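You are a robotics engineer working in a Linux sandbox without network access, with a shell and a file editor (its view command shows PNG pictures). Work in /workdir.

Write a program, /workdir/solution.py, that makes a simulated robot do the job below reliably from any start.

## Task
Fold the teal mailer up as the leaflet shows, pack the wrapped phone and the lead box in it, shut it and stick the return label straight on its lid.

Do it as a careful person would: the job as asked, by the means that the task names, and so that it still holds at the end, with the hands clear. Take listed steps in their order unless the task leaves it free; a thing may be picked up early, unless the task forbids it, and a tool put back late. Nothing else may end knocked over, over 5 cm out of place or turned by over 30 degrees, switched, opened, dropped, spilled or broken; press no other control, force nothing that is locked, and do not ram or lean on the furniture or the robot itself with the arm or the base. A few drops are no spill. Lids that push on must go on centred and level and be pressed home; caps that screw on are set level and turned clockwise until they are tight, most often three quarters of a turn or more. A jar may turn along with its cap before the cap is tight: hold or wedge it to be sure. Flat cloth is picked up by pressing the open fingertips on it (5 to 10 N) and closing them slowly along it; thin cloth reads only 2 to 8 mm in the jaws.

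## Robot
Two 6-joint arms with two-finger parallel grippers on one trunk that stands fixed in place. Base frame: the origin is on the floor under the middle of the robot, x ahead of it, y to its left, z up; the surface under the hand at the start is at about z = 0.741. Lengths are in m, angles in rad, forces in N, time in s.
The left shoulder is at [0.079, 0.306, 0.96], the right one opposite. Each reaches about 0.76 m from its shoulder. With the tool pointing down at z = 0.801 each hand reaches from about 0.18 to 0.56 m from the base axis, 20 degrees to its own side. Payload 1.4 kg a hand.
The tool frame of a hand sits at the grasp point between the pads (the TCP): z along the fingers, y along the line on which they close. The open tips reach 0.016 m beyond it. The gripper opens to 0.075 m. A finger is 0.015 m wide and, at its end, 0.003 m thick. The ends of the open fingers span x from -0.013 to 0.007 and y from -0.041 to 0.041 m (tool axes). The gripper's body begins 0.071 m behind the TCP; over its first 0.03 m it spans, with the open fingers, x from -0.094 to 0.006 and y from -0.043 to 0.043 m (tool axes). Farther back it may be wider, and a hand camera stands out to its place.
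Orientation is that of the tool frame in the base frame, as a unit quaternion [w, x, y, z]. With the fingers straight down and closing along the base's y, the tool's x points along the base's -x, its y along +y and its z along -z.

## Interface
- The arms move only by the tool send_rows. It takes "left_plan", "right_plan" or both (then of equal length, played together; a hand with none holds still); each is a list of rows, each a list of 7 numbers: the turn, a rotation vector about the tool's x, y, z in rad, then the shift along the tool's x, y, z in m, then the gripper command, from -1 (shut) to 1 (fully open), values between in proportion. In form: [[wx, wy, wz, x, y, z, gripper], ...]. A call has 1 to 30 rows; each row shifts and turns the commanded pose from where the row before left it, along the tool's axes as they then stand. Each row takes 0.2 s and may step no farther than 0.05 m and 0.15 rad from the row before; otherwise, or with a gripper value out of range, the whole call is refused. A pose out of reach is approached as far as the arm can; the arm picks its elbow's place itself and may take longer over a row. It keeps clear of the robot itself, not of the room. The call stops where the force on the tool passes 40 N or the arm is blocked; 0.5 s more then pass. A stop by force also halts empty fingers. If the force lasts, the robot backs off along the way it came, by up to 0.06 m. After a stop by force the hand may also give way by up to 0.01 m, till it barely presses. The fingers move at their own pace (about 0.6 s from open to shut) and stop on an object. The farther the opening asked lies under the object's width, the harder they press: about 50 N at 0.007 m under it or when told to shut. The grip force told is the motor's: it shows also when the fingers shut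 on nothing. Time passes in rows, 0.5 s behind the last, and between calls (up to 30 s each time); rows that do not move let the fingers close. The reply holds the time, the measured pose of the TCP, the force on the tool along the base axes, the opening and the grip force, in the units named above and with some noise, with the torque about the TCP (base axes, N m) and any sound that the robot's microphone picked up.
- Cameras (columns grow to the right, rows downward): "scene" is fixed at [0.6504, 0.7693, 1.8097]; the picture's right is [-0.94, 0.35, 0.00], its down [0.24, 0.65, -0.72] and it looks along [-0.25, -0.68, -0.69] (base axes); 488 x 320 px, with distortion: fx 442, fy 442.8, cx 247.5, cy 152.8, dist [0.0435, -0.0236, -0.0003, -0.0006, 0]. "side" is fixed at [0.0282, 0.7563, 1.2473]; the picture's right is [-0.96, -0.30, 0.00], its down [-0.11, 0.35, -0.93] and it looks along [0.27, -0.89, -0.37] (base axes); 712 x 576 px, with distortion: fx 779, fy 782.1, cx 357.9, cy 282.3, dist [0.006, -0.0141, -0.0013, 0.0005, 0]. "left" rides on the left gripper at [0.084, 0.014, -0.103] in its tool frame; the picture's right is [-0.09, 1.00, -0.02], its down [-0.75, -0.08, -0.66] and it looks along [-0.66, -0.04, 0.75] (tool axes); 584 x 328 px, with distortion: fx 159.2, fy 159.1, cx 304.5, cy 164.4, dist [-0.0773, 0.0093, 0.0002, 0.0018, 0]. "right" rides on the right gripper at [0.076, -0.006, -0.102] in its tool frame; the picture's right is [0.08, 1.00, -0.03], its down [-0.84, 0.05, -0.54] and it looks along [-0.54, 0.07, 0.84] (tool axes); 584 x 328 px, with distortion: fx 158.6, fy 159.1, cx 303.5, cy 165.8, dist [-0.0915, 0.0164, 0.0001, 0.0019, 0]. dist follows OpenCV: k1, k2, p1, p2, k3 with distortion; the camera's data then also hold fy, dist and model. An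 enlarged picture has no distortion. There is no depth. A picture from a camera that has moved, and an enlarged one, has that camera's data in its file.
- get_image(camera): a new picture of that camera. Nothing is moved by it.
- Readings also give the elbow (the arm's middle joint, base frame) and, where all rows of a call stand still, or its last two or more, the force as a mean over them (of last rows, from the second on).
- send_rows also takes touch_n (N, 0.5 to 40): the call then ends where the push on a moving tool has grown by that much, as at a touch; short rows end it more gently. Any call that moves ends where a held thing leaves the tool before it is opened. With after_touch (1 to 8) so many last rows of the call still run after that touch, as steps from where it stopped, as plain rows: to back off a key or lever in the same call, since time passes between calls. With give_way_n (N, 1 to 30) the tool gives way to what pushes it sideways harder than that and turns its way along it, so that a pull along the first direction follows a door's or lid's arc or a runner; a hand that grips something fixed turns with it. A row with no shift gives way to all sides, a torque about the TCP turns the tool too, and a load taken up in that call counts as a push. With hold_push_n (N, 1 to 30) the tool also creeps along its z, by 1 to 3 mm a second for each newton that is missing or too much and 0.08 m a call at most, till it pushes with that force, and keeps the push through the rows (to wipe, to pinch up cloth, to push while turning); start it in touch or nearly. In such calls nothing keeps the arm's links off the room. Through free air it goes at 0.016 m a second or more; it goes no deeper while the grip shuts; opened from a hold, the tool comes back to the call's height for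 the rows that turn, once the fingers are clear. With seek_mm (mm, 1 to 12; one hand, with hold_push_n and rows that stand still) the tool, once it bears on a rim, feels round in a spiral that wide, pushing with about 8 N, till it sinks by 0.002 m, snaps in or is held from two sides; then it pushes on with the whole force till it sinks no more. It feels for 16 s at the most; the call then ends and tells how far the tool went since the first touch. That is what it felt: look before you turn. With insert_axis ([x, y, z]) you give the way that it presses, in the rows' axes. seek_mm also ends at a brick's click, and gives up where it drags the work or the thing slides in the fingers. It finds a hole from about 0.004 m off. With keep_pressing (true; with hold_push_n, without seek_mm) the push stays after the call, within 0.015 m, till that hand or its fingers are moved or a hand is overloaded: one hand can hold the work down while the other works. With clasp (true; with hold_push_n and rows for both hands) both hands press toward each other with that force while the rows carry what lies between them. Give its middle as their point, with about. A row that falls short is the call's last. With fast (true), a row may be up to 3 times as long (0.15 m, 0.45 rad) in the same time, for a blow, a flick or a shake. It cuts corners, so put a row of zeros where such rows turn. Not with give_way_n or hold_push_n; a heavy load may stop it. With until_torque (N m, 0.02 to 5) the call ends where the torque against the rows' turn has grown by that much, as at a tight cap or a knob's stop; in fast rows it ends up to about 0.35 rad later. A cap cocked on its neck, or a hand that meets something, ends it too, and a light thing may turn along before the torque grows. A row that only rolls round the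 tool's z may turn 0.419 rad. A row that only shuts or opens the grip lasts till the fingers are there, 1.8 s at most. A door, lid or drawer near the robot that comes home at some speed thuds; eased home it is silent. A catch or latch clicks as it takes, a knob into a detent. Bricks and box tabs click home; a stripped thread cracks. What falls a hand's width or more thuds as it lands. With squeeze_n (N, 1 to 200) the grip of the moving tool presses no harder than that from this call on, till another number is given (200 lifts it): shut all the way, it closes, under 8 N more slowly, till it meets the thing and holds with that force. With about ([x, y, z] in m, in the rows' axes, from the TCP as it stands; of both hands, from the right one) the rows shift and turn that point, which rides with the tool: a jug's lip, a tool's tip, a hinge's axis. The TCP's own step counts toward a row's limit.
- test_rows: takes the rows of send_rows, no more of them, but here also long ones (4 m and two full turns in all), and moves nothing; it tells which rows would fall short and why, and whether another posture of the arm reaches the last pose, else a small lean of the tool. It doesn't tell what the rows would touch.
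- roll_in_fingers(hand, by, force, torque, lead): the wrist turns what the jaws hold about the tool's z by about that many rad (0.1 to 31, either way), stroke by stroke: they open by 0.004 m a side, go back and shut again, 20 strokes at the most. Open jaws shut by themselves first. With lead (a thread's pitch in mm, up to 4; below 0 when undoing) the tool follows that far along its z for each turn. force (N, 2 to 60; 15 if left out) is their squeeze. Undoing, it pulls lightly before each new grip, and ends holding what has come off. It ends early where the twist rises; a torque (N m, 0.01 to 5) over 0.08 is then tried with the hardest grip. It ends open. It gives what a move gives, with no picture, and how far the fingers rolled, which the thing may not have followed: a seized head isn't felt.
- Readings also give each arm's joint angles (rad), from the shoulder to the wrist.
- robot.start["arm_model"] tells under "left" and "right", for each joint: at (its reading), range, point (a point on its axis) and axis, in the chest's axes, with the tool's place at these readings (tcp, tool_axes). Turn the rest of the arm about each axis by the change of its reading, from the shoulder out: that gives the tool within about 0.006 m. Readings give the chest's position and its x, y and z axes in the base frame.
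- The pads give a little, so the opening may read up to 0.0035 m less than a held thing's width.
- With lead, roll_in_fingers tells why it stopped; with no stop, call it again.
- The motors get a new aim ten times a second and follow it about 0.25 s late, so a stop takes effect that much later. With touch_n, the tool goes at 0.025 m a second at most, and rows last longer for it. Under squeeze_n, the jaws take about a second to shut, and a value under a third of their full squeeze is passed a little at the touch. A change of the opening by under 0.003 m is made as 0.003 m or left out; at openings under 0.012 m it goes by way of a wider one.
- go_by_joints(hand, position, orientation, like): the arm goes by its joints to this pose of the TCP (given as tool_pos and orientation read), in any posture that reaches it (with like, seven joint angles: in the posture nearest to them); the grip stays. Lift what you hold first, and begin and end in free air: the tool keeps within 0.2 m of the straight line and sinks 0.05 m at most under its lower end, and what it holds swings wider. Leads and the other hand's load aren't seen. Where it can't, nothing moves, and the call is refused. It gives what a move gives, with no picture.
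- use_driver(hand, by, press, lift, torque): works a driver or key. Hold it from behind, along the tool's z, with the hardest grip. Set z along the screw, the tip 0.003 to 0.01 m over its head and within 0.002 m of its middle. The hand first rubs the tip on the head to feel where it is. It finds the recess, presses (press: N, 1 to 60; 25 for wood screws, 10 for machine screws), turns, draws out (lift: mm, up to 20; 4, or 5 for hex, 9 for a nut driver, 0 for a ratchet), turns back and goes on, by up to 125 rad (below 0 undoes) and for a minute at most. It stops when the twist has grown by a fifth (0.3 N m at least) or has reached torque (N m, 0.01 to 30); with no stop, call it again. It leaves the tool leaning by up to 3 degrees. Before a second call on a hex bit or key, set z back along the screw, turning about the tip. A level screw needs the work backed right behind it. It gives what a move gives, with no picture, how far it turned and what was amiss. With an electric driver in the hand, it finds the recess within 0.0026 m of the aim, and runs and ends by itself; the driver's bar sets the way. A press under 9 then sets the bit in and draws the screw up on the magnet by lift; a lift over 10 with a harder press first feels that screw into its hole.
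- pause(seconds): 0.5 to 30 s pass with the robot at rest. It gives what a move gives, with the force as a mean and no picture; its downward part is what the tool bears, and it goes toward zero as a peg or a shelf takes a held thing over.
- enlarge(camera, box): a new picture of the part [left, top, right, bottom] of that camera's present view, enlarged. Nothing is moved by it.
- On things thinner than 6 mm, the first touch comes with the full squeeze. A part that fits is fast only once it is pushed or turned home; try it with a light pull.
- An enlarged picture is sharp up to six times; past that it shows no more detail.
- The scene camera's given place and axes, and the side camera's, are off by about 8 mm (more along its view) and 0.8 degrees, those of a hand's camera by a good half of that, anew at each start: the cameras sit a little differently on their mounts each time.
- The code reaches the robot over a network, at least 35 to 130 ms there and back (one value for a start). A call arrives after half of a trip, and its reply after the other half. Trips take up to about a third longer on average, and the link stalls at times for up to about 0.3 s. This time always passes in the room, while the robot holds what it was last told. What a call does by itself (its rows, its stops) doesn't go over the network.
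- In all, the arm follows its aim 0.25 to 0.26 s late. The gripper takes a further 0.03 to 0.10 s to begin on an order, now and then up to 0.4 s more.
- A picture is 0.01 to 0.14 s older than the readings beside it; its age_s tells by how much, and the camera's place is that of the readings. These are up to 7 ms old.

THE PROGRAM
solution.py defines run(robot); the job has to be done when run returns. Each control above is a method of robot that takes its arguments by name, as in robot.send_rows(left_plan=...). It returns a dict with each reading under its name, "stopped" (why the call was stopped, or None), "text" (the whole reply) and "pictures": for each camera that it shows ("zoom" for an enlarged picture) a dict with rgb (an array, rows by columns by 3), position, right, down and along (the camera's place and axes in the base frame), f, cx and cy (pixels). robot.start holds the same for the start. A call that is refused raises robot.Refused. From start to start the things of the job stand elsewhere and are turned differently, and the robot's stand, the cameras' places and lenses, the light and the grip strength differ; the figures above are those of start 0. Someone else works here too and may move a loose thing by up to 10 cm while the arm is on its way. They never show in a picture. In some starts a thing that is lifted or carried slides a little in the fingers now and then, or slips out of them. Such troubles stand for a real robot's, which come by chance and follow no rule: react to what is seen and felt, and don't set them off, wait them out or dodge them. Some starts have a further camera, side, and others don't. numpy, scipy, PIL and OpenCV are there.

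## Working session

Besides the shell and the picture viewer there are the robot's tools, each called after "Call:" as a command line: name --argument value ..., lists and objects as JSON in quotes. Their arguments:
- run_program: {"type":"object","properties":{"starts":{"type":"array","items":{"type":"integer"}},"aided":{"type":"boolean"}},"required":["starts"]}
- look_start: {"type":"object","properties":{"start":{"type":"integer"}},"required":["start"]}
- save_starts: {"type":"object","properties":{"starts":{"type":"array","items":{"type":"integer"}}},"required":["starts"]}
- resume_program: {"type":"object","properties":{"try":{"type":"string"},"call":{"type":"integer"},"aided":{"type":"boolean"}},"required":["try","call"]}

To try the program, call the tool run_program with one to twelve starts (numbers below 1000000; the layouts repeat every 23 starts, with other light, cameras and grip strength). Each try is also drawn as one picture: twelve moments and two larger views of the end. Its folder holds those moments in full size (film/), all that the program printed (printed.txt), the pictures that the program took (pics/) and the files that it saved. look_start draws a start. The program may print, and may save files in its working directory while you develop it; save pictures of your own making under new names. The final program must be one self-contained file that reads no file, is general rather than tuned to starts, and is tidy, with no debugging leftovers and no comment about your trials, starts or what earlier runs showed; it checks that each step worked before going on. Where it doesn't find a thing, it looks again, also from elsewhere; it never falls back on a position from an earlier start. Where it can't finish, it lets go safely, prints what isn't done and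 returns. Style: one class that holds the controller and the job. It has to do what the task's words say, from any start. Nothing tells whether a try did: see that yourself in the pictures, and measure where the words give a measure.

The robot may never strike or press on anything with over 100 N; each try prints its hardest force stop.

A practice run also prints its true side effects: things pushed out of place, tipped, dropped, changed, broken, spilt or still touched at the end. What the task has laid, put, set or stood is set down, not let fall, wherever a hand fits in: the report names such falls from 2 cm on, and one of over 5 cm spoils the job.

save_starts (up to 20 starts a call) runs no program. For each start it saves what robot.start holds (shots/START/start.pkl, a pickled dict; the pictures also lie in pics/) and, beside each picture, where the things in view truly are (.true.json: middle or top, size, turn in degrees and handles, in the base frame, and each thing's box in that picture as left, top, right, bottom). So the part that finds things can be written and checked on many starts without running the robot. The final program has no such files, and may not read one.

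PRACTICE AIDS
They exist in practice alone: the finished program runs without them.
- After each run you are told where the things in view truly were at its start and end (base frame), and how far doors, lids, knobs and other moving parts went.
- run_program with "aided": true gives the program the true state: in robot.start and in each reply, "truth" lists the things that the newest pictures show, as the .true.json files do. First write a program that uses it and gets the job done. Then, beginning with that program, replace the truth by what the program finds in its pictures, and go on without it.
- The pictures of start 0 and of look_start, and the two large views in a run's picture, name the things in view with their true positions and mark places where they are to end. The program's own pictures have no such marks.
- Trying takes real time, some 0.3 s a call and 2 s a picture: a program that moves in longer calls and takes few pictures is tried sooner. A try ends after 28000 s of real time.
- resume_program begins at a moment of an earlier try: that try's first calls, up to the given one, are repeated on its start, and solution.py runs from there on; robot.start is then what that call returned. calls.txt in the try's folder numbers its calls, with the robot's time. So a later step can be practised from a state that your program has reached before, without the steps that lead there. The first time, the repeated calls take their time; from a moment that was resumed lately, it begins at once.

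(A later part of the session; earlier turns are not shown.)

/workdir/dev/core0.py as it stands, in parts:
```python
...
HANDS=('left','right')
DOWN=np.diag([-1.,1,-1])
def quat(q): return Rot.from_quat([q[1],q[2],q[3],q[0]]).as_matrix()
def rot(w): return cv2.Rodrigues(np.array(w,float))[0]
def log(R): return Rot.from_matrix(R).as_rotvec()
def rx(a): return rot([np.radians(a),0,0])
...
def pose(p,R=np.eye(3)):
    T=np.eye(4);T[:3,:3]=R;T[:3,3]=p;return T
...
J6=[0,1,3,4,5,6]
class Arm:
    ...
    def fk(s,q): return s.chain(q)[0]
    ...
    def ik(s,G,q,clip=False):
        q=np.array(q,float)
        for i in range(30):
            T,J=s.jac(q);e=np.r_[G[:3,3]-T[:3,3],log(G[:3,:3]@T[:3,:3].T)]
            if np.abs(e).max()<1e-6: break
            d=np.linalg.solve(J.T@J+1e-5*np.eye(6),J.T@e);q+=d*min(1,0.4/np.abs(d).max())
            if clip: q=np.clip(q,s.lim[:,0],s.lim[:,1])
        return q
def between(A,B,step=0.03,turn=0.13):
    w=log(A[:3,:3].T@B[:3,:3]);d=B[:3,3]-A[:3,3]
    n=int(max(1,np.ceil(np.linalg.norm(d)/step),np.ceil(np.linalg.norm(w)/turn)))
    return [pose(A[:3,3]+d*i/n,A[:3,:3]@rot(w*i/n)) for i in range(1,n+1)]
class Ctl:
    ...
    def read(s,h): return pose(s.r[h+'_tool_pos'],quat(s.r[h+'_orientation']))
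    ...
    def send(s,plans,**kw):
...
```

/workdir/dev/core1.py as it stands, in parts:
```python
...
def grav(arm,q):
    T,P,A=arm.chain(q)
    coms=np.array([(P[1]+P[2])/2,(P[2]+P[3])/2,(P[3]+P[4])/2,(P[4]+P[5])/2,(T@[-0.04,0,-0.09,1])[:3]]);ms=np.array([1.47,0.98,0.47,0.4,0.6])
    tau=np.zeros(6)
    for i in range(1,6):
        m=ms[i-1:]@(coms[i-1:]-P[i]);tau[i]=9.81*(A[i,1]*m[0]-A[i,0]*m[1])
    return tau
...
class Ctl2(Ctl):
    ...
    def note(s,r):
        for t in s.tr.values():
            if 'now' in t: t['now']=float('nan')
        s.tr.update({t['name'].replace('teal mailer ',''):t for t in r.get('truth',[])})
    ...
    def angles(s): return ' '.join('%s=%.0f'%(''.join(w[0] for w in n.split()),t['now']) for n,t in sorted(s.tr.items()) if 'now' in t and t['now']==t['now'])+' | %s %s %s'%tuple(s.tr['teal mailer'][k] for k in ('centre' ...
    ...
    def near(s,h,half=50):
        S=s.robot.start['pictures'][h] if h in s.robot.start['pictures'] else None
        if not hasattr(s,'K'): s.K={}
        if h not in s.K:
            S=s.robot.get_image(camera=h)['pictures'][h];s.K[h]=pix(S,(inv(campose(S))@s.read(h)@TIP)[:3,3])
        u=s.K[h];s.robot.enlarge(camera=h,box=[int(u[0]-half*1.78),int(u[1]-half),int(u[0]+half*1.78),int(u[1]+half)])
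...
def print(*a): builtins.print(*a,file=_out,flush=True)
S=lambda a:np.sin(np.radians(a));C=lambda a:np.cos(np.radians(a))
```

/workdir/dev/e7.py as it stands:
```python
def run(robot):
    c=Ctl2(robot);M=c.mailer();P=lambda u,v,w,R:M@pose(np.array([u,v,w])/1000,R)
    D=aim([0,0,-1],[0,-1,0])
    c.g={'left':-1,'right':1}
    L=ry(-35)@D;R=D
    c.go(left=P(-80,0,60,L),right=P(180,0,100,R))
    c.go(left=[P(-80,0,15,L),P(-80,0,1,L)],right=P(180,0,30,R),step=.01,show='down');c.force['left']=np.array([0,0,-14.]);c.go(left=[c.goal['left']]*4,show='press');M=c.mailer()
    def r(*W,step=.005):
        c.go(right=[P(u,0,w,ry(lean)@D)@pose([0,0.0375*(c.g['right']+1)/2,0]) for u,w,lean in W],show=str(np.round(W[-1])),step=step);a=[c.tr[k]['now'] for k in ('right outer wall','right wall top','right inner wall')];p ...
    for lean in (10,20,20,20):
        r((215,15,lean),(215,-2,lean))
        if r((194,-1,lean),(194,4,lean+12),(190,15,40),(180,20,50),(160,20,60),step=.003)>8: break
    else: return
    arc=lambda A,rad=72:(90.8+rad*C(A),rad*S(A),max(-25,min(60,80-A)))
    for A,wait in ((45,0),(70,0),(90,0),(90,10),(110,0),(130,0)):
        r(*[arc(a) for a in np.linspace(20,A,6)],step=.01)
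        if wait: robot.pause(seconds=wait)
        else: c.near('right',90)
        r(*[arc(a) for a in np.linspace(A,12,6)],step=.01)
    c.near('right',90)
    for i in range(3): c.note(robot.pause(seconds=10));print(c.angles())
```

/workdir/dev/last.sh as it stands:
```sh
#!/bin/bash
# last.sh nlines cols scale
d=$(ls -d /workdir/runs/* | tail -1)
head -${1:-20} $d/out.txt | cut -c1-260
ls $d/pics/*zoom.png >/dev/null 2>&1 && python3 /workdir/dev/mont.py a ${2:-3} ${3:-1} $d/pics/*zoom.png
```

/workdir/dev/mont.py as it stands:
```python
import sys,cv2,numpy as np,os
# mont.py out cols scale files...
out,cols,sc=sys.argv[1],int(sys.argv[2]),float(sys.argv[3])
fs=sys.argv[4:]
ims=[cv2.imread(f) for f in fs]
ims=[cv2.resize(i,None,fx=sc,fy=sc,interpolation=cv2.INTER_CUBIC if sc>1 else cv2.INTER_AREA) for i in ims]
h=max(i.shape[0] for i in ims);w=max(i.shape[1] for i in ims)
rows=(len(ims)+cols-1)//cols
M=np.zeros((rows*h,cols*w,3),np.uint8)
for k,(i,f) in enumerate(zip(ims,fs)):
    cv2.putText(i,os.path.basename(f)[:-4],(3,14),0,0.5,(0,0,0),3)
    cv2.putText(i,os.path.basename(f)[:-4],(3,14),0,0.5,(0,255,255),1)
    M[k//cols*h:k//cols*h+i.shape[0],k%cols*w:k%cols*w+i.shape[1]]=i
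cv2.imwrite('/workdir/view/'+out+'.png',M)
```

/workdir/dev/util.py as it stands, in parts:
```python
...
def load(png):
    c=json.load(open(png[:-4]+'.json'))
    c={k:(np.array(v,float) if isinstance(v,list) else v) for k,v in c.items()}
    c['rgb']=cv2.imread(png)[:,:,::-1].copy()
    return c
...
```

Call:
run_program --starts '[14]' --aided true

```text
start 14: the program ran to its end; ended at 119 s after 31 calls; force stops 0; side effects: mailer is still touched; picture: runs/018_start14/film.png
truly, at the start (base frame, m): teal mailer middle [0.36, -0.04, 0.737], turned -100.0 degrees; wrapped phone middle [0.601, 0.161, 0.744], turned -140.0 degrees; teal mailer inside top [0.364, -0.041, 0.738], turned -100.0 degrees; lead box middle [0.392, 0.243, 0.745], turned -154.0 degrees; return label middle [0.521, -0.296, 0.811], turned -110.0 degrees; teal mailer left front ear middle [0.297, 0.085, 0.737], turned to -0.0 degrees (shut 90.0, open 0.0); teal mailer right outer wall middle [0.339, -0.159, 0.737], turned to -0.0 degrees (shut 90.0, open 0.0); teal mailer right front ear middle [0.258, -0.137, 0.737], turned to -0.0 degrees (shut 90.0, open 0.0); teal mailer left wall top middle [0.386, 0.109, 0.737], turned to 0.0 degrees (shut 90.0, open 0.0); teal mailer right wall top middle [0.334, -0.189, 0.737], turned to 0.0 degrees (shut 90.0, open 0.0); teal mailer left outer wall middle [0.381, 0.078, 0.737], turned to -0.0 degrees (shut 90.0, open 0.0); teal mailer left inner wall middle [0.391, 0.139, 0.737], turned to 0.0 degrees (shut 90.0, open 0.0); teal mailer front wall middle [0.277, -0.026, 0.737], turned to 0.0 degrees (shut 90.0, open 0.0); teal mailer right inner wall middle [0.329, -0.22, 0.737], turned to 0.0 degrees (shut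 90.0, open 0.0); teal mailer right back ear middle [0.423, -0.166, 0.737], turned to 0.0 degrees (shut 90.0, open 0.0); teal mailer back wall middle [0.444, -0.055, 0.737], turned to -0.0 degrees (shut 90.0, open 0.0)
truly, at the end (base frame, m): teal mailer middle [0.36, -0.042, 0.737], turned -100.0 degrees; wrapped phone middle [0.601, 0.161, 0.744], turned -140.0 degrees; teal mailer inside top [0.364, -0.042, 0.738], turned -100.0 degrees; lead box middle [0.392, 0.243, 0.745], turned -154.0 degrees; return label middle [0.521, -0.296, 0.811], turned -110.0 degrees; teal mailer right inner wall middle [0.335, -0.185, 0.81], turned to 0.6 degrees (shut 90.0, open 0.0); teal mailer right wall top middle [0.339, -0.167, 0.785], turned to 0.5 degrees (shut 90.0, open 0.0); teal mailer left outer wall middle [0.381, 0.077, 0.737], turned to 0.2 degrees (shut 90.0, open 0.0); teal mailer right outer wall middle [0.342, -0.148, 0.76], turned to 52.8 degrees (shut 90.0, open 0.0); teal mailer left wall top middle [0.386, 0.107, 0.737], turned to -0.0 degrees (shut 90.0, open 0.0); teal mailer left front ear middle [0.298, 0.084, 0.737], turned to 0.2 degrees (shut 90.0, open 0.0); teal mailer left inner wall middle [0.392, 0.138, 0.737], turned to -0.0 degrees (shut 90.0, open 0.0); teal mailer left back ear middle [0.462, 0.055, 0.737], turned to 0.2 degrees (shut 90.0, open 0.0); teal mailer right back ear middle [0.423, -0.167, 0.737], turned to 0.0 degrees (shut 90.0, open 0.0); teal mailer right front ear middle [0.259, -0.139, 0.737], turned to 0.0 degrees (shut 90.0, open 0.0); teal mailer front wall middle [0.277, -0.027, 0.737], turned to 0.0 degrees (shut 90.0, open 0.0)
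truly, parts that move: teal mailer left front ear turns from 90 (shut) to 0 (open) degrees: -0 at the start, -0 to 0.2 on the way, 0.2 at the end; teal mailer right outer wall turns from 90 (shut) to 0 (open) degrees: -0 at the start, -0 to 128.7 on the way, 52.8 at the end; teal mailer right front ear turns from 90 (shut) to 0 (open) degrees: -0 at the start, -0 to -0 on the way, 0 at the end; teal mailer left wall top turns from 90 (shut) to 0 (open) degrees: 0 at the start, 0 to 0 on the way, -0 at the end; teal mailer right wall top turns from 90 (shut) to 0 (open) degrees: 0 at the start, 0 to 6.8 on the way, 0.5 at the end; teal mailer left outer wall turns from 90 (shut) to 0 (open) degrees: -0 at the start, -0 to 0.3 on the way, 0.2 at the end; teal mailer left inner wall turns from 90 (shut) to 0 (open) degrees: 0 at the start, 0 to 0 on the way, -0 at the end; teal mailer front wall turns from 90 (shut) to 0 (open) degrees: 0 at the start, 0 to 0 on the way, 0 at the end
```

```bash
cd /workdir; dev/last.sh 70 3 0.6
```

```text
down l t4 err [-5.8  2.4 -0.3] dq [ 0 -5 14 10  0  1] F [-1.2, 1.1, 2.6] gap 0.0
down r t4 err [-5.2 -1.2 -3.7] dq [ 2  9  9 -1  3  2] F [0.4, 1.0, 1.6] gap 0.0749
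press l t6 err [-5.7  3.6 -3.2] dq [ 0  0 15  5  6 -2] F [-1.4, 0.7, 17.0] gap 0.0
[215  -2  10] r t8 err [-4.6 -1.9  0.1] dq [-2 -1  4 14  3  0] F [0.7, -0.7, 7.1] gap 0.0749
     [-0.0, -0.0, -0.0] [0.36, -0.041, 0.737] 0
[160  20  60] r t15 err [ 0.8 -2.2 -4. ] dq [-1  6 -6  2 18 -8] F [0.1, 0.0, 2.5] gap 0.0749
     [0.0, 1.2, 1.3] [0.36, -0.041, 0.737] 0
[215  -2  20] r t18 err [-7.6  0.1  0.9] dq [-1 -6 10 18 -3  0] F [-1.7, -0.6, 6.5] gap 0.0749
     [0.0, 1.2, 1.3] [0.36, -0.041, 0.737] 0
[160  20  60] r t25 err [-1.3 -3.5 -5.6] dq [-6  7  2 -1 22 -6] F [-0.5, -0.2, 1.2] gap 0.0749
     [12.3, 6.8, 6.2] [0.36, -0.041, 0.737] 0
[142.  51.  35.] r t28 err [-2.   0.5 -0.1] dq [ -2   3   2   4 -10  -6] F [0.1, 0.2, -2.2] gap 0.0749
     [43.4, 5.6, 4.6] [0.36, -0.041, 0.737] 0
[161.  15.  60.] r t30 err [-0.4 -1.9 -4.3] dq [-3 14 -8  8 12 -5] F [-2.0, 1.8, 1.2] gap 0.0749
     [18.2, 1.3, 1.3] [0.36, -0.041, 0.737] 0
[115.  68.  10.] r t34 err [-1.6  1.7 -1.3] dq [ 4  2  5 -6 -6 -4] F [-2.7, -0.9, 1.0] gap 0.0749
     [70.0, 3.8, 3.0] [0.36, -0.041, 0.737] 0
[161.  15.  60.] r t38 err [ 0.6 -1.7 -3.8] dq [  0   1   3 -13  21  13] F [-2.0, 2.1, 1.6] gap 0.0749
     [31.6, 1.3, 1.4] [0.36, -0.041, 0.737] 0
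[ 91.  72. -10.] r t42 err [ 0.9  2.7 -1.1] dq [  2  -2   6 -17  -7 -12] F [-2.9, -2.5, -0.3] gap 0.0749
     [92.1, 2.8, 2.0] [0.361, -0.041, 0.737] 0
[161.  15.  60.] r t47 err [ 0.2 -2.6 -4. ] dq [-5 11 -6  3 12 -2] F [-1.2, 1.5, 1.7] gap 0.0749
     [43.2, 1.4, 1.4] [0.361, -0.041, 0.737] 0
[ 91.  72. -10.] r t51 err [ 1.5  2.5 -1.4] dq [  2  -1   4 -17  -4 -11] F [-3.9, -2.9, -0.1] gap 0.0749
     [92.6, 2.2, 1.5] [0.361, -0.041, 0.737] 0
[161.  15.  60.] r t66 err [-0.3 -3.1 -5.8] dq [-3 12 -8  8 26  4] F [-2.2, 1.2, 1.8] gap 0.0749
     [48.7, 1.4, 1.4] [0.361, -0.041, 0.737] 0
[ 66.  68. -25.] r t71 err [ 2.9  2.  -2.8] dq [ -2  -4  10 -28  -6 -20] F [-2.9, -2.8, 0.5] gap 0.0749
     [112.4, 1.9, 1.4] [0.361, -0.041, 0.737] 0
[161.  15.  60.] r t76 err [ 2.2 -2.8 -5.3] dq [ -1  14 -15   7  24   9] F [-1.5, 1.5, 1.2] gap 0.0749
     [52.2, 1.1, 1.1] [0.361, -0.041, 0.737] 0
[ 45.  55. -25.] r t81 err [ 0.6 -1.5  0.7] dq [ -3  -4   6  -3   0 -10] F [-3.4, -4.8, 1.6] gap 0.0749
     [128.7, 1.3, 1.2] [0.361, -0.041, 0.737] 0
[161.  15.  60.] r t87 err [ 1.2 -4.  -5.6] dq [ -5  13 -14  14  27   2] F [-1.3, 1.4, 2.0] gap 0.0749
     [52.8, 0.5, 0.6] [0.36, -0.042, 0.737] 0
fw=0 lbe=0 lfe=0 liw=-0 low=0 lwt=-0 rbe=0 rfe=0 riw=1 row=53 rwt=0 | [0.36, -0.042, 0.737] -100.0 0
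fw=0 lbe=0 lfe=0 liw=-0 low=0 lwt=-0 rbe=0 rfe=0 riw=1 row=53 rwt=0 | [0.36, -0.042, 0.737] -100.0 0
fw=0 lbe=0 lfe=0 liw=-0 low=0 lwt=-0 rbe=0 rfe=0 riw=1 row=53 rwt=0 | [0.36, -0.042, 0.737] -100.0 0
```

View /workdir/view/a.png

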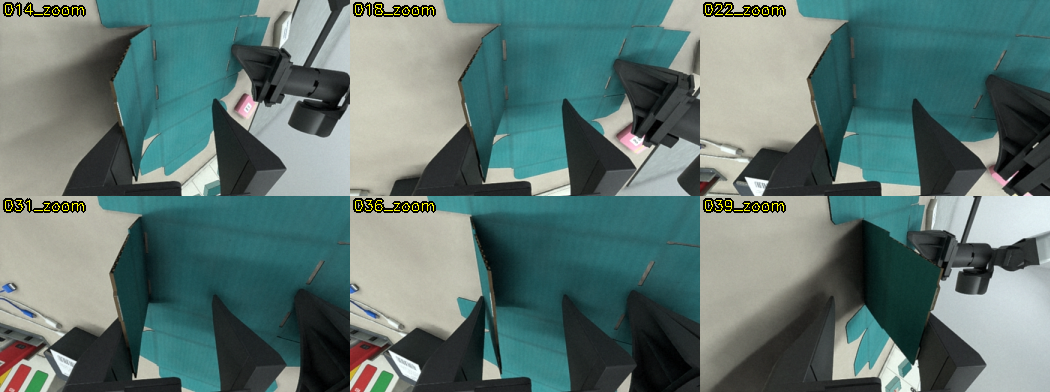

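```bash
cd /workdir/dev; python3 - <<'EOF'
s=open('e7.py').read()
s=s[:s.index("    for A,wait")]+'''    r(*[arc(a) for a in np.linspace(20,70,6)],*[arc(a) for a in np.linspace(70,12,6)],(215,20,50),step=.01)
    c.g['right']=-1;r((215,20,50));r((215,15,60),(150,12,62))
    arc=lambda A,rad=45:(90.8+rad*C(A)+3*S(A),rad*S(A)-3*C(A),max(15,min(62,120-A)))
    for A,wait in ((90,0),(90,0),(90,10),(90,30),(110,0),(130,0),(130,10),(150,0),(175,0),(175,10)):
        r(*[arc(a) for a in np.linspace(30,A,7)],step=.01)
        if wait: robot.pause(seconds=wait)
        elif A>120: c.near('right',90)
        r(*[arc(a) for a in np.linspace(A,25,7)],step=.01)
    c.near('right',90)
    for i in range(3): c.note(robot.pause(seconds=10));print(c.angles())
'''
s=s.replace("show=str(np.round(W[-1])),","").replace("print('    ',a,","print(np.round(W[-1]),c.r['time_s'],c.r['right_ft_force'],a,")
open('e7.py','w').write(s)
EOF
cat core0.py vis0.py core1.py e7.py > ../solution.py
```

```text
(no output)
```

Call:
run_program --starts '[14]' --aided true

```text
start 14: the program ran to its end; ended at 211 s after 44 calls; force stops 0; side effects: mailer is still touched; picture: runs/019_start14/film.png
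truly, at the start (base frame, m): teal mailer middle [0.36, -0.04, 0.737], turned -100.0 degrees; wrapped phone middle [0.601, 0.161, 0.744], turned -140.0 degrees; teal mailer inside top [0.364, -0.041, 0.738], turned -100.0 degrees; lead box middle [0.392, 0.243, 0.745], turned -154.0 degrees; return label middle [0.521, -0.296, 0.811], turned -110.0 degrees; teal mailer left front ear middle [0.297, 0.085, 0.737], turned to -0.0 degrees (shut 90.0, open 0.0); teal mailer right outer wall middle [0.339, -0.159, 0.737], turned to -0.0 degrees (shut 90.0, open 0.0); teal mailer right front ear middle [0.258, -0.137, 0.737], turned to -0.0 degrees (shut 90.0, open 0.0); teal mailer left wall top middle [0.386, 0.109, 0.737], turned to 0.0 degrees (shut 90.0, open 0.0); teal mailer right wall top middle [0.334, -0.189, 0.737], turned to 0.0 degrees (shut 90.0, open 0.0); teal mailer left outer wall middle [0.381, 0.078, 0.737], turned to -0.0 degrees (shut 90.0, open 0.0); teal mailer left inner wall middle [0.391, 0.139, 0.737], turned to 0.0 degrees (shut 90.0, open 0.0); teal mailer front wall middle [0.277, -0.026, 0.737], turned to 0.0 degrees (shut 90.0, open 0.0); teal mailer right inner wall middle [0.329, -0.22, 0.737], turned to 0.0 degrees (shut 90.0, open 0.0); teal mailer right back ear middle [0.423, -0.166, 0.737], turned to 0.0 degrees (shut 90.0, open 0.0); teal mailer back wall middle [0.444, -0.055, 0.737], turned to -0.0 degrees (shut 90.0, open 0.0)
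truly, at the end (base frame, m): teal mailer middle [0.401, 0.062, 0.737], turned -113.0 degrees; wrapped phone middle [0.613, 0.173, 0.744], turned -145.0 degrees; teal mailer inside top [0.405, 0.06, 0.738], turned -113.0 degrees; lead box middle [0.39, 0.267, 0.745], turned -152.0 degrees; return label middle [0.521, -0.296, 0.811], turned -110.0 degrees; teal mailer front wall middle [0.323, 0.095, 0.737], turned to 0.0 degrees (shut 90.0, open 0.0); teal mailer right inner wall middle [0.34, -0.081, 0.784], turned to 62.0 degrees (shut 90.0, open 0.0); teal mailer right wall top middle [0.342, -0.075, 0.755], turned to 1.4 degrees (shut 90.0, open 0.0); teal mailer left outer wall middle [0.448, 0.172, 0.737], turned to -0.0 degrees (shut 90.0, open 0.0); teal mailer back wall middle [0.479, 0.028, 0.737], turned to -0.0 degrees (shut 90.0, open 0.0); teal mailer left front ear middle [0.369, 0.198, 0.737], turned to 0.4 degrees (shut 90.0, open 0.0); teal mailer right outer wall middle [0.354, -0.047, 0.746], turned to 18.0 degrees (shut 90.0, open 0.0); teal mailer left wall top middle [0.461, 0.201, 0.737], turned to 0.0 degrees (shut 90.0, open 0.0); teal mailer right front ear middle [0.28, -0.009, 0.737], turned to 0.0 degrees (shut 90.0, open 0.0); teal mailer left back ear middle [0.522, 0.132, 0.737], turned to 0.0 degrees (shut 90.0, open 0.0); teal mailer right back ear middle [0.433, -0.075, 0.737], turned to 0.0 degrees (shut 90.0, open 0.0)
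truly, parts that move: teal mailer left front ear turns from 90 (shut) to 0 (open) degrees: -0 at the start, -0 to 0.4 on the way, 0.4 at the end; teal mailer right outer wall turns from 90 (shut) to 0 (open) degrees: -0 at the start, -0 to 43.7 on the way, 18 at the end; teal mailer right front ear turns from 90 (shut) to 0 (open) degrees: -0 at the start, -0 to -0 on the way, 0 at the end; teal mailer left wall top turns from 90 (shut) to 0 (open) degrees: 0 at the start, 0 to 0.1 on the way, 0 at the end; teal mailer right wall top turns from 90 (shut) to 0 (open) degrees: 0 at the start, -0.9 to 11.5 on the way, 1.4 at the end; teal mailer left outer wall turns from 90 (shut) to 0 (open) degrees: -0 at the start, -0 to 0.4 on the way, -0 at the end; teal mailer left inner wall turns from 90 (shut) to 0 (open) degrees: 0 at the start, 0 to 0 on the way, 0 at the end; teal mailer front wall turns from 90 (shut) to 0 (open) degrees: 0 at the start, 0 to 0 on the way, 0 at the end
```

```bash
cd /workdir; dev/last.sh 70 4 0.5
```

```text
down l t4 err [-3.7  1.7 -0.4] dq [ 1 -6 13  1  3  0] F [-0.5, 1.1, 2.6] gap 0.0
down r t4 err [-5.6 -0.8 -3.8] dq [ 1  8 12 -3 -1 -1] F [0.4, 1.1, 1.6] gap 0.0749
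press l t6 err [-3.6  3.2 -3.3] dq [-1 -2 17 -7  7 -2] F [-1.6, 0.5, 16.7] gap 0.0
[215  -2  10] 7.6 [0.0, 0.2, 6.0] [-0.0, -0.0, -0.0] [0.36, -0.041, 0.737] 0
[160  20  60] 15.2 [1.2, -0.3, 1.4] [-0.0, 1.2, 1.2] [0.36, -0.041, 0.737] 0
[215  -2  20] 18.6 [-1.2, -0.8, 4.8] [-0.0, 1.2, 1.2] [0.36, -0.041, 0.737] 0
[160  20  60] 25.0 [-0.5, -0.4, 1.2] [12.0, 6.6, 6.1] [0.36, -0.041, 0.737] 0
[215  20  50] 33.4 [0.4, 0.4, -1.4] [29.6, 1.3, 1.3] [0.36, -0.041, 0.737] 0
[215  20  50] 35.6 [0.8, 8.0, 2.0] [4.8, 11.5, 14.8] [0.36, -0.041, 0.737] 0
[150  12  62] 39.6 [-7.8, -26.1, 12.3] [-0.0, 0.3, 26.8] [0.371, -0.017, 0.737] 0
[94. 45. 30.] 43.2 [1.2, -7.3, 6.0] [-0.0, 0.6, 90.0] [0.378, -0.002, 0.737] 0
[133.  16.  62.] 46.4 [-4.2, -7.1, 12.5] [-0.0, -0.8, 63.3] [0.378, -0.002, 0.737] 0
[94. 45. 30.] 49.6 [0.7, -4.5, 2.5] [-0.0, 3.9, 97.3] [0.378, -0.002, 0.737] 0
[133.  16.  62.] 52.8 [-2.1, -5.1, 12.9] [-0.0, -0.8, 69.3] [0.378, -0.002, 0.737] 0
[94. 45. 30.] 56.0 [2.0, -3.6, 1.3] [-0.0, 4.4, 101.5] [0.378, -0.002, 0.737] 0
[133.  16.  62.] 69.9 [-1.6, -2.7, 12.6] [-0.0, -0.9, 72.6] [0.378, -0.002, 0.737] 0
NOTE stopped in row 13 (right hand): the held thing left the tool; the commanded pose is now the measured one ['stopped in row 13 (right hand): the held thing left the tool; the commanded pose is now the measured one']
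[94. 45. 30.] 73.6 [1.3, -0.3, 0.1] [4.2, 6.8, 105.7] [0.377, -0.003, 0.737] 0
[133.  16.  62.] 107.5 [-2.0, 2.6, 2.0] [17.5, 1.4, 60.7] [0.377, -0.003, 0.737] 0
[78. 43. 15.] 111.3 [-0.9, -3.7, 2.4] [43.7, 10.0, 111.5] [0.377, -0.002, 0.737] 0
[133.  16.  62.] 114.9 [-1.0, 1.4, 2.4] [17.8, 1.4, 62.0] [0.38, 0.01, 0.737] 0
[64. 36. 15.] 118.9 [-3.7, -2.2, 0.7] [20.1, 3.2, 77.6] [0.397, 0.039, 0.737] 0
[133.  16.  62.] 123.3 [-1.0, 1.5, 2.7] [18.0, 1.4, 62.1] [0.397, 0.039, 0.737] 0
[64. 36. 15.] 127.5 [-3.8, -0.9, 0.2] [15.4, 3.4, 79.9] [0.397, 0.041, 0.737] 0
[133.  16.  62.] 142.2 [-1.2, 1.2, 1.1] [15.6, 1.4, 62.0] [0.397, 0.041, 0.737] 0
[53. 25. 15.] 146.6 [-2.7, -3.1, 1.7] [11.4, 3.9, 84.0] [0.398, 0.05, 0.737] 0
[133.  16.  62.] 150.9 [-1.8, 2.3, 1.5] [15.9, 1.4, 62.0] [0.398, 0.05, 0.737] 0
[46.  7. 15.] 155.4 [-3.3, -3.3, 2.2] [0.1, 5.0, 96.1] [0.4, 0.057, 0.737] 0
[133.  16.  62.] 159.9 [-1.7, 2.3, 1.5] [18.0, 1.4, 62.0] [0.4, 0.058, 0.737] 0
[46.  7. 15.] 164.3 [-2.9, -2.3, 2.1] [14.2, 3.9, 83.7] [0.401, 0.061, 0.737] 0
[133.  16.  62.] 179.3 [-1.8, 2.5, 1.9] [18.0, 1.4, 62.0] [0.401, 0.062, 0.737] 0
bw=-0 fw=0 lbe=-0 lfe=0 low=-0 lwt=0 rbe=0 rfe=0 riw=62 row=18 rwt=1 | [0.401, 0.062, 0.737] -113.0 0
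bw=-0 fw=0 lbe=-0 lfe=0 low=-0 lwt=0 rbe=0 rfe=0 riw=62 row=18 rwt=1 | [0.401, 0.062, 0.737] -113.0 0
bw=-0 fw=0 lbe=0 lfe=0 low=-0 lwt=0 rbe=0 rfe=0 riw=62 row=18 rwt=1 | [0.401, 0.062, 0.737] -113.0 0
```

View /workdir/view/a.png

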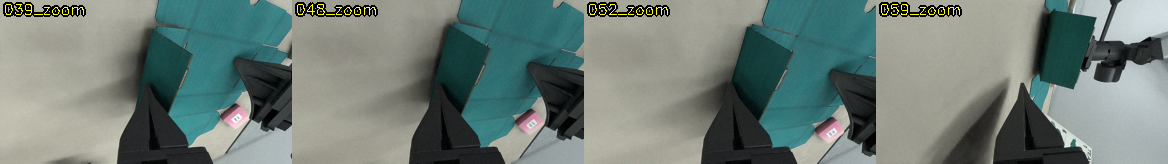

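```bash
cd /workdir/dev; sed -i "s/(215,20,50),step=.01)/(250,20,50),step=.01)/; s/r((215,20,50));r((215,15,60)/r((230,30,50));r((215,15,60)/" e7.py
cat core0.py vis0.py core1.py e7.py > ../solution.py
```

```text
(no output)
```

Call:
run_program --starts '[14]' --aided true

```text
start 14: the program ran to its end; ended at 211 s after 44 calls; force stops 0; side effects: mailer is still touched; picture: runs/020_start14/film.png
truly, at the start (base frame, m): teal mailer middle [0.36, -0.04, 0.737], turned -100.0 degrees; wrapped phone middle [0.601, 0.161, 0.744], turned -140.0 degrees; teal mailer inside top [0.364, -0.041, 0.738], turned -100.0 degrees; lead box middle [0.392, 0.243, 0.745], turned -154.0 degrees; return label middle [0.521, -0.296, 0.811], turned -110.0 degrees; teal mailer left front ear middle [0.297, 0.085, 0.737], turned to -0.0 degrees (shut 90.0, open 0.0); teal mailer right outer wall middle [0.339, -0.159, 0.737], turned to -0.0 degrees (shut 90.0, open 0.0); teal mailer right front ear middle [0.258, -0.137, 0.737], turned to -0.0 degrees (shut 90.0, open 0.0); teal mailer left wall top middle [0.386, 0.109, 0.737], turned to 0.0 degrees (shut 90.0, open 0.0); teal mailer right wall top middle [0.334, -0.189, 0.737], turned to 0.0 degrees (shut 90.0, open 0.0); teal mailer left outer wall middle [0.381, 0.078, 0.737], turned to -0.0 degrees (shut 90.0, open 0.0); teal mailer left inner wall middle [0.391, 0.139, 0.737], turned to 0.0 degrees (shut 90.0, open 0.0); teal mailer front wall middle [0.277, -0.026, 0.737], turned to 0.0 degrees (shut 90.0, open 0.0); teal mailer right inner wall middle [0.329, -0.22, 0.737], turned to 0.0 degrees (shut 90.0, open 0.0); teal mailer right back ear middle [0.423, -0.166, 0.737], turned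 to 0.0 degrees (shut 90.0, open 0.0); teal mailer back wall middle [0.444, -0.055, 0.737], turned to -0.0 degrees (shut 90.0, open 0.0)
truly, at the end (base frame, m): teal mailer middle [0.36, -0.041, 0.737], turned -100.0 degrees; wrapped phone middle [0.601, 0.161, 0.744], turned -140.0 degrees; teal mailer inside top [0.364, -0.042, 0.738], turned -100.0 degrees; lead box middle [0.392, 0.243, 0.745], turned -154.0 degrees; return label middle [0.521, -0.296, 0.811], turned -110.0 degrees; teal mailer left outer wall middle [0.381, 0.077, 0.737], turned to 0.1 degrees (shut 90.0, open 0.0); teal mailer left wall top middle [0.386, 0.108, 0.737], turned to -0.0 degrees (shut 90.0, open 0.0); teal mailer right outer wall middle [0.346, -0.123, 0.765], turned to 104.2 degrees (shut 90.0, open 0.0); teal mailer right wall top middle [0.348, -0.116, 0.795], turned to 1.1 degrees (shut 90.0, open 0.0); teal mailer left front ear middle [0.297, 0.085, 0.737], turned to 0.1 degrees (shut 90.0, open 0.0); teal mailer left back ear middle [0.462, 0.056, 0.737], turned to 0.1 degrees (shut 90.0, open 0.0); teal mailer right front ear middle [0.259, -0.138, 0.737], turned to -0.0 degrees (shut 90.0, open 0.0); teal mailer left inner wall middle [0.391, 0.139, 0.737], turned to -0.0 degrees (shut 90.0, open 0.0); teal mailer right back ear middle [0.423, -0.167, 0.737], turned to 0.0 degrees (shut 90.0, open 0.0); teal mailer right inner wall middle [0.349, -0.107, 0.825], turned to 1.1 degrees (shut 90.0, open 0.0); teal mailer front wall middle [0.277, -0.027, 0.737], turned to 0.0 degrees (shut 90.0, open 0.0)
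truly, parts that move: teal mailer left front ear turns from 90 (shut) to 0 (open) degrees: -0 at the start, -0 to 0.2 on the way, 0.1 at the end; teal mailer right outer wall turns from 90 (shut) to 0 (open) degrees: -0 at the start, -0 to 172 on the way, 104.2 at the end; teal mailer right front ear turns from 90 (shut) to 0 (open) degrees: -0 at the start, -0 to -0 on the way, -0 at the end; teal mailer left wall top turns from 90 (shut) to 0 (open) degrees: 0 at the start, 0 to 0 on the way, -0 at the end; teal mailer right wall top turns from 90 (shut) to 0 (open) degrees: 0 at the start, 0 to 6.8 on the way, 1.1 at the end; teal mailer left outer wall turns from 90 (shut) to 0 (open) degrees: -0 at the start, -0 to 0.2 on the way, 0.1 at the end; teal mailer left inner wall turns from 90 (shut) to 0 (open) degrees: 0 at the start, 0 to 0 on the way, -0 at the end; teal mailer front wall turns from 90 (shut) to 0 (open) degrees: 0 at the start, 0 to 0 on the way, 0 at the end
```

```bash
cd /workdir; dev/last.sh 70 4 0.5 | tail -26
```

```text
[250  20  50] 34.1 [0.2, 0.2, -2.3] [29.4, 1.3, 1.3] [0.36, -0.041, 0.737] 0
[230  30  50] 35.5 [-1.7, 1.4, 1.4] [29.4, 1.3, 1.3] [0.36, -0.041, 0.737] 0
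[150  12  62] 39.9 [0.4, -1.8, -1.8] [29.4, 1.3, 1.3] [0.36, -0.041, 0.737] 0
[94. 45. 30.] 43.5 [0.1, -0.9, -1.8] [86.6, 1.3, 1.3] [0.36, -0.041, 0.737] 0
[133.  16.  62.] 46.8 [-1.2, 2.0, 2.1] [40.3, 1.3, 1.3] [0.36, -0.041, 0.737] 0
[94. 45. 30.] 50.0 [-0.2, -1.5, -1.4] [88.4, 1.2, 1.2] [0.36, -0.041, 0.737] 0
[133.  16.  62.] 53.3 [-1.4, 1.9, 1.3] [42.9, 1.2, 1.2] [0.36, -0.041, 0.737] 0
[94. 45. 30.] 56.5 [0.2, -0.4, -1.6] [87.8, 1.2, 1.2] [0.36, -0.041, 0.737] 0
[133.  16.  62.] 70.5 [-0.2, 1.4, 1.9] [45.7, 1.2, 1.2] [0.36, -0.041, 0.737] 0
[94. 45. 30.] 73.7 [0.1, -0.5, -1.2] [87.8, 1.1, 1.1] [0.36, -0.041, 0.737] 0
[133.  16.  62.] 107.5 [-2.0, 1.4, 2.9] [46.0, 1.1, 1.1] [0.36, -0.041, 0.737] 0
[78. 43. 15.] 111.3 [-2.4, -1.5, 1.7] [109.1, 1.1, 1.1] [0.36, -0.041, 0.737] 0
[133.  16.  62.] 114.9 [-2.6, 2.6, 0.9] [52.0, 1.4, 1.3] [0.36, -0.041, 0.737] 0
[64. 36. 15.] 118.9 [-3.6, -2.0, 1.3] [126.8, 1.3, 1.3] [0.36, -0.041, 0.737] 0
[133.  16.  62.] 123.3 [-2.0, 1.2, 2.1] [63.0, 1.3, 1.3] [0.36, -0.041, 0.737] 0
[64. 36. 15.] 127.3 [-3.5, -1.5, 1.6] [125.7, 1.2, 1.2] [0.36, -0.041, 0.737] 0
[133.  16.  62.] 142.1 [-0.6, 1.3, 1.2] [72.6, 1.2, 1.2] [0.36, -0.041, 0.737] 0
[53. 25. 15.] 146.5 [-3.6, -2.2, 1.2] [145.0, 1.2, 1.2] [0.36, -0.041, 0.737] 0
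[133.  16.  62.] 150.8 [-2.5, 1.0, 1.9] [78.0, 1.2, 1.2] [0.36, -0.041, 0.737] 0
[46.  7. 15.] 155.2 [-3.5, -2.5, 2.6] [172.0, 1.2, 1.2] [0.36, -0.041, 0.737] 0
[133.  16.  62.] 159.7 [-1.8, 1.4, 1.0] [90.2, 1.2, 1.2] [0.36, -0.041, 0.737] 0
[46.  7. 15.] 164.2 [-3.1, -1.5, 1.8] [171.0, 1.1, 1.2] [0.36, -0.041, 0.737] 0
[133.  16.  62.] 179.1 [-1.2, 0.8, 1.7] [104.2, 1.1, 1.2] [0.36, -0.041, 0.737] 0
fw=0 lbe=0 lfe=0 liw=-0 low=0 lwt=-0 rbe=0 rfe=0 riw=1 row=104 rwt=1 | [0.36, -0.041, 0.737] -100.0 0
fw=0 lbe=0 lfe=0 liw=-0 low=0 lwt=-0 rbe=0 rfe=-0 riw=1 row=104 rwt=1 | [0.36, -0.041, 0.737] -100.0 0
fw=0 lbe=0 lfe=0 liw=-0 low=0 lwt=-0 rbe=0 rfe=-0 riw=1 row=104 rwt=1 | [0.36, -0.041, 0.737] -100.0 0
```

```bash
cd /workdir/dev; cat e2.py e3.py | cut -c1-250; ls ../runs/*/log.pkl; cat > f1.py <<'EOF'
exec(open('core0.py').read());exec(open('core1.py').read().split('CAL14')[0])
from scipy.optimize import least_squares
for run in ('006_start13','006_start14'):
    d=pickle.load(open(f'../runs/{run}/log.pkl','rb'));st=d['start']
    for h in HANDS:
        a=Arm(st['arm_model'][h],np.array(st['chest position']))
        prev=pose(st[h+'_tool_pos'],quat(st[h+'_orientation']));rows=[]
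        for l in d['log']:
            T=l['cmd'][h]
            if np.abs(T-prev).max()<1e-6: continue
            r=l['r'];q=a.ik(pose(r[h+'_tool_pos'],quat(r[h+'_orientation'])),np.array(r[h+'_joint angles'])[J6])
            path=[prev]+between(prev,T);qs=[q]
            for P in path[::-1]: qs.append(a.ik(P,qs[-1]))
            rows.append((T,q,np.array(qs[:0:-1])));prev=T
        def res(p):
            E=pose(p[:3],rot(p[3:6]));out=[];e=np.zeros(6)
            for T,q,qs in rows:
                b=p[6:12]+p[12:18]*np.abs(grav(a,q))
                for dq in np.diff(qs,axis=0): e=np.clip(e-dq,-b,b)
                m=q-a.ik(pose([.3,0,.95])@E@pose([-.3,0,-.95])@T,q)-p[18:24]*grav(a,q)
                out.append(m-e);e=m
            return np.r_[np.ravel(out),p[12:]*0.05]
        f=least_squares(res,np.r_[np.zeros(6),np.ones(6)*.01,np.zeros(12)],loss='soft_l1',f_scale=.002,max_nfev=8)
        print(run,h,len(rows));print(f.x.reshape(4,6)*1e3);r=f.fun[:-12].reshape(-1,6)*1e3;print('rms',r.std(0),'med',np.median(np.abs(r),0))
EOF
python3 f1.py
```

```text
def run(robot):
    c=Ctl(robot);S=robot.start['pictures']['side'];h='left'
    p=np.array([0.35,0.42,1.0]);d=S['position']-p;d/=np.linalg.norm(d)
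    z=np.array([0,0,-1.]);z-=d*(z@d);z/=np.linalg.norm(z)
    def shot(off,half):
        T=c.read(h);u=pix(S,tf(inv(campose(S)),tf(T,np.array(off))))
        r=robot.enlarge(camera='side',box=[int(u[0]-half*1.236),int(u[1]-half),int(u[0]+half*1.236),int(u[1]+half)])
        z=r['pictures']['zoom'];print('mm/px',1000*tf(inv(campose(S)),T[:3,3])[2]/z['f'],pix(z,tf(inv(campose(S)),T[:3,3])),c.r['left_finger_gap'])
    T=pose(p,np.c_[np.cross(d,z),d,z]);c.g[h]=-1
    c.send({h:between(c.cmd[h],T)+[T]*3});shot([-0.02,0,-0.1],130);shot([-0.03,0,-0.03],55)
    T=pose(p,np.c_[d,np.cross(z,d),z])
    c.send({h:between(c.cmd[h],T)+[T]});shot([-0.02,0,-0.1],130);shot([0,0,-0.03],55)
    robot.enlarge(camera='left',box=[255,135,375,202])
    c.g[h]=1;c.send({h:[T]*3});shot([0,0,-0.05],80)
    robot.enlarge(camera='left',box=[235,125,395,215])
def run(robot):
    c=Ctl2(robot);M=c.mailer();P=lambda u,v,w,R:M@pose(np.array([u,v,w])/1000,R)
    D=aim([0,0,-1],[0,-1,0]);h='left'
    c.g={'left':-1,'right':-1}
    c.go(left=P(-60,0,60,D),right=P(260,0,150,D),show='a')
    for u,v,w in [(-50,0,60),(-50,10,60),(-50,10,50),(-52,10,50),(-52,8,50),(-52,8,52),(-60,0,30),(-60,0,10),(-60,0,4),(-60,0,1),(-60,0,-2),(-60,0,-5),(-60,0,-10),(-60,0,-20),(-60,0,-30),(-60,0,-30),(-60,0,-20),(-60,0,-10),(-60,0,0),(-60,0,30),(-60,0
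        c.go(left=[P(u,v,w,D)]*3,show=str((u,v,w)))
        q=c.q(h);J=c.arm[h].jac(q)[1];print('      tau',J.T@np.r_[c.r[h+'_mean force'],c.r[h+'_ft_torque']],'q-qc',np.round((q-c.arm[h].ik(c.cmd[h],q))*1e3))
    c.go(left=P(-60,0,-30,D),kw=dict(touch_n=5),show='touch');print(c.r['text'][:200])
    c.qd[h]=c.q(h);c.goal[h]=c.tip(h);c.side[h]*=0
    for u,v,w in [(-60,0,30),(-60,0,60),(-60,0,30)]: c.go(left=P(u,v,w,D),show=str((u,v,w)))
    for u in (40,0,-20,-40): print(u,c.can('right',c.arm['right'].fk(c.joints('right',P(u,0,30,D),c.qd['right']))))
    print(c.angles())
../runs/006_start13/log.pkl
../runs/006_start14/log.pkl
006_start13 left 34
[[ -1.494   1.852  -2.323   7.642   7.159  -0.91 ]
 [  4.766   3.78  -16.516   5.094  14.18   15.221]
 [ -0.      1.845   5.104  16.074   2.392   0.371]
 [ -0.      0.221  -1.115  -4.803   7.525  -0.662]]
rms [ 3.247  6.825 10.914  7.379  3.304  4.876] med [1.556 2.396 3.252 3.13  1.432 2.635]
006_start13 right 34
[[-1.357 -0.911 -0.09  -0.011 -0.191 -0.287]
 [ 9.995 10.002 10.001 10.002 10.003 10.003]
 [-0.     0.016  0.002  0.001  0.001  0.   ]
 [-0.     0.015 -0.014  0.001  0.001  0.   ]]
rms [ 9.575 14.086 20.798 14.634 11.175  6.88 ] med [5.464 8.549 9.703 5.758 5.472 5.722]
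006_start14 left 34
[[ 0.053  1.179 -0.313 -2.003  2.128 -1.311]
 [ 4.696 -2.459 22.789 13.184 12.461 15.468]
 [ 0.     2.521 -2.04   5.883  7.583  2.298]
 [ 0.     0.513  0.177  3.153  9.252  5.226]]
rms [3.408 4.998 8.102 5.935 4.793 3.91 ] med [1.878 2.552 3.71  3.078 3.018 1.917]
006_start14 right 34
[[-0.47  -0.861  0.176 -0.282  0.288 -0.107]
 [ 8.57  10.165 10.139 10.544 11.292 11.408]
 [ 0.     1.397  0.594  0.411  0.257  0.008]
 [-0.     0.931 -0.874  0.291  0.171 -0.001]]
rms [ 5.727 11.101  6.732  9.386  6.782  7.932] med [4.47  2.183 4.648 4.262 5.601 4.599]
```

```bash
cd /workdir/dev; cat > e8.py <<'EOF'
def run(robot):
    c=Ctl(robot);rng=np.random.default_rng(0)
    q0={h:c.arm[h].ik(pose([0.36,0.2*s,0.93],rx(-20*s)@DOWN),c.q(h)) for h,s in zip(HANDS,(1,-1))}
    c.send({h:between(c.cmd[h],c.arm[h].fk(q0[h])) for h in HANDS})
    sg={'left':np.array([1,1,-1,-1,1,1.]),'right':np.array([-1,1,-1,-1,-1,-1.])};L=[];x=[0]
    def mv(seq,name):
        c.send({h:[c.arm[h].fk(q0[h]+sg[h]*a) for a in seq] for h in HANDS});x[0]=seq[-1]
        e=[np.round((c.q(h)-q0[h]-sg[h]*x[0])*sg[h]*1e3).astype(int) for h in HANDS]
        print('%-6s %4d'%(name,x[0]*1e3),' | '.join(' '.join('%3d'%v for v in k) for k in e))
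    def lin(b,n): return list(np.linspace(x[0],b,n+1)[1:])
    for n in (3,6,20):
        mv(lin(.1,n),'n%d'%n);mv([x[0]]*5,'wait');mv(lin(0,n),'n%d'%n);mv([x[0]]*5,'wait')
    for i in range(12): mv([x[0]+.006],'step')
    for i in range(12): mv([x[0]-.006],'step')
    for i in range(3):
        mv(lin(.1,6),'n6');mv([.1+.04*(1-k/10)*(-1)**k for k in range(11) for j in range(i+1)][:30]+[.1],'dith%d'%(i+1));mv(lin(0,6),'n6')
EOF
cat core0.py vis0.py core1.py e8.py > ../solution.py
```

```text
(no output)
```

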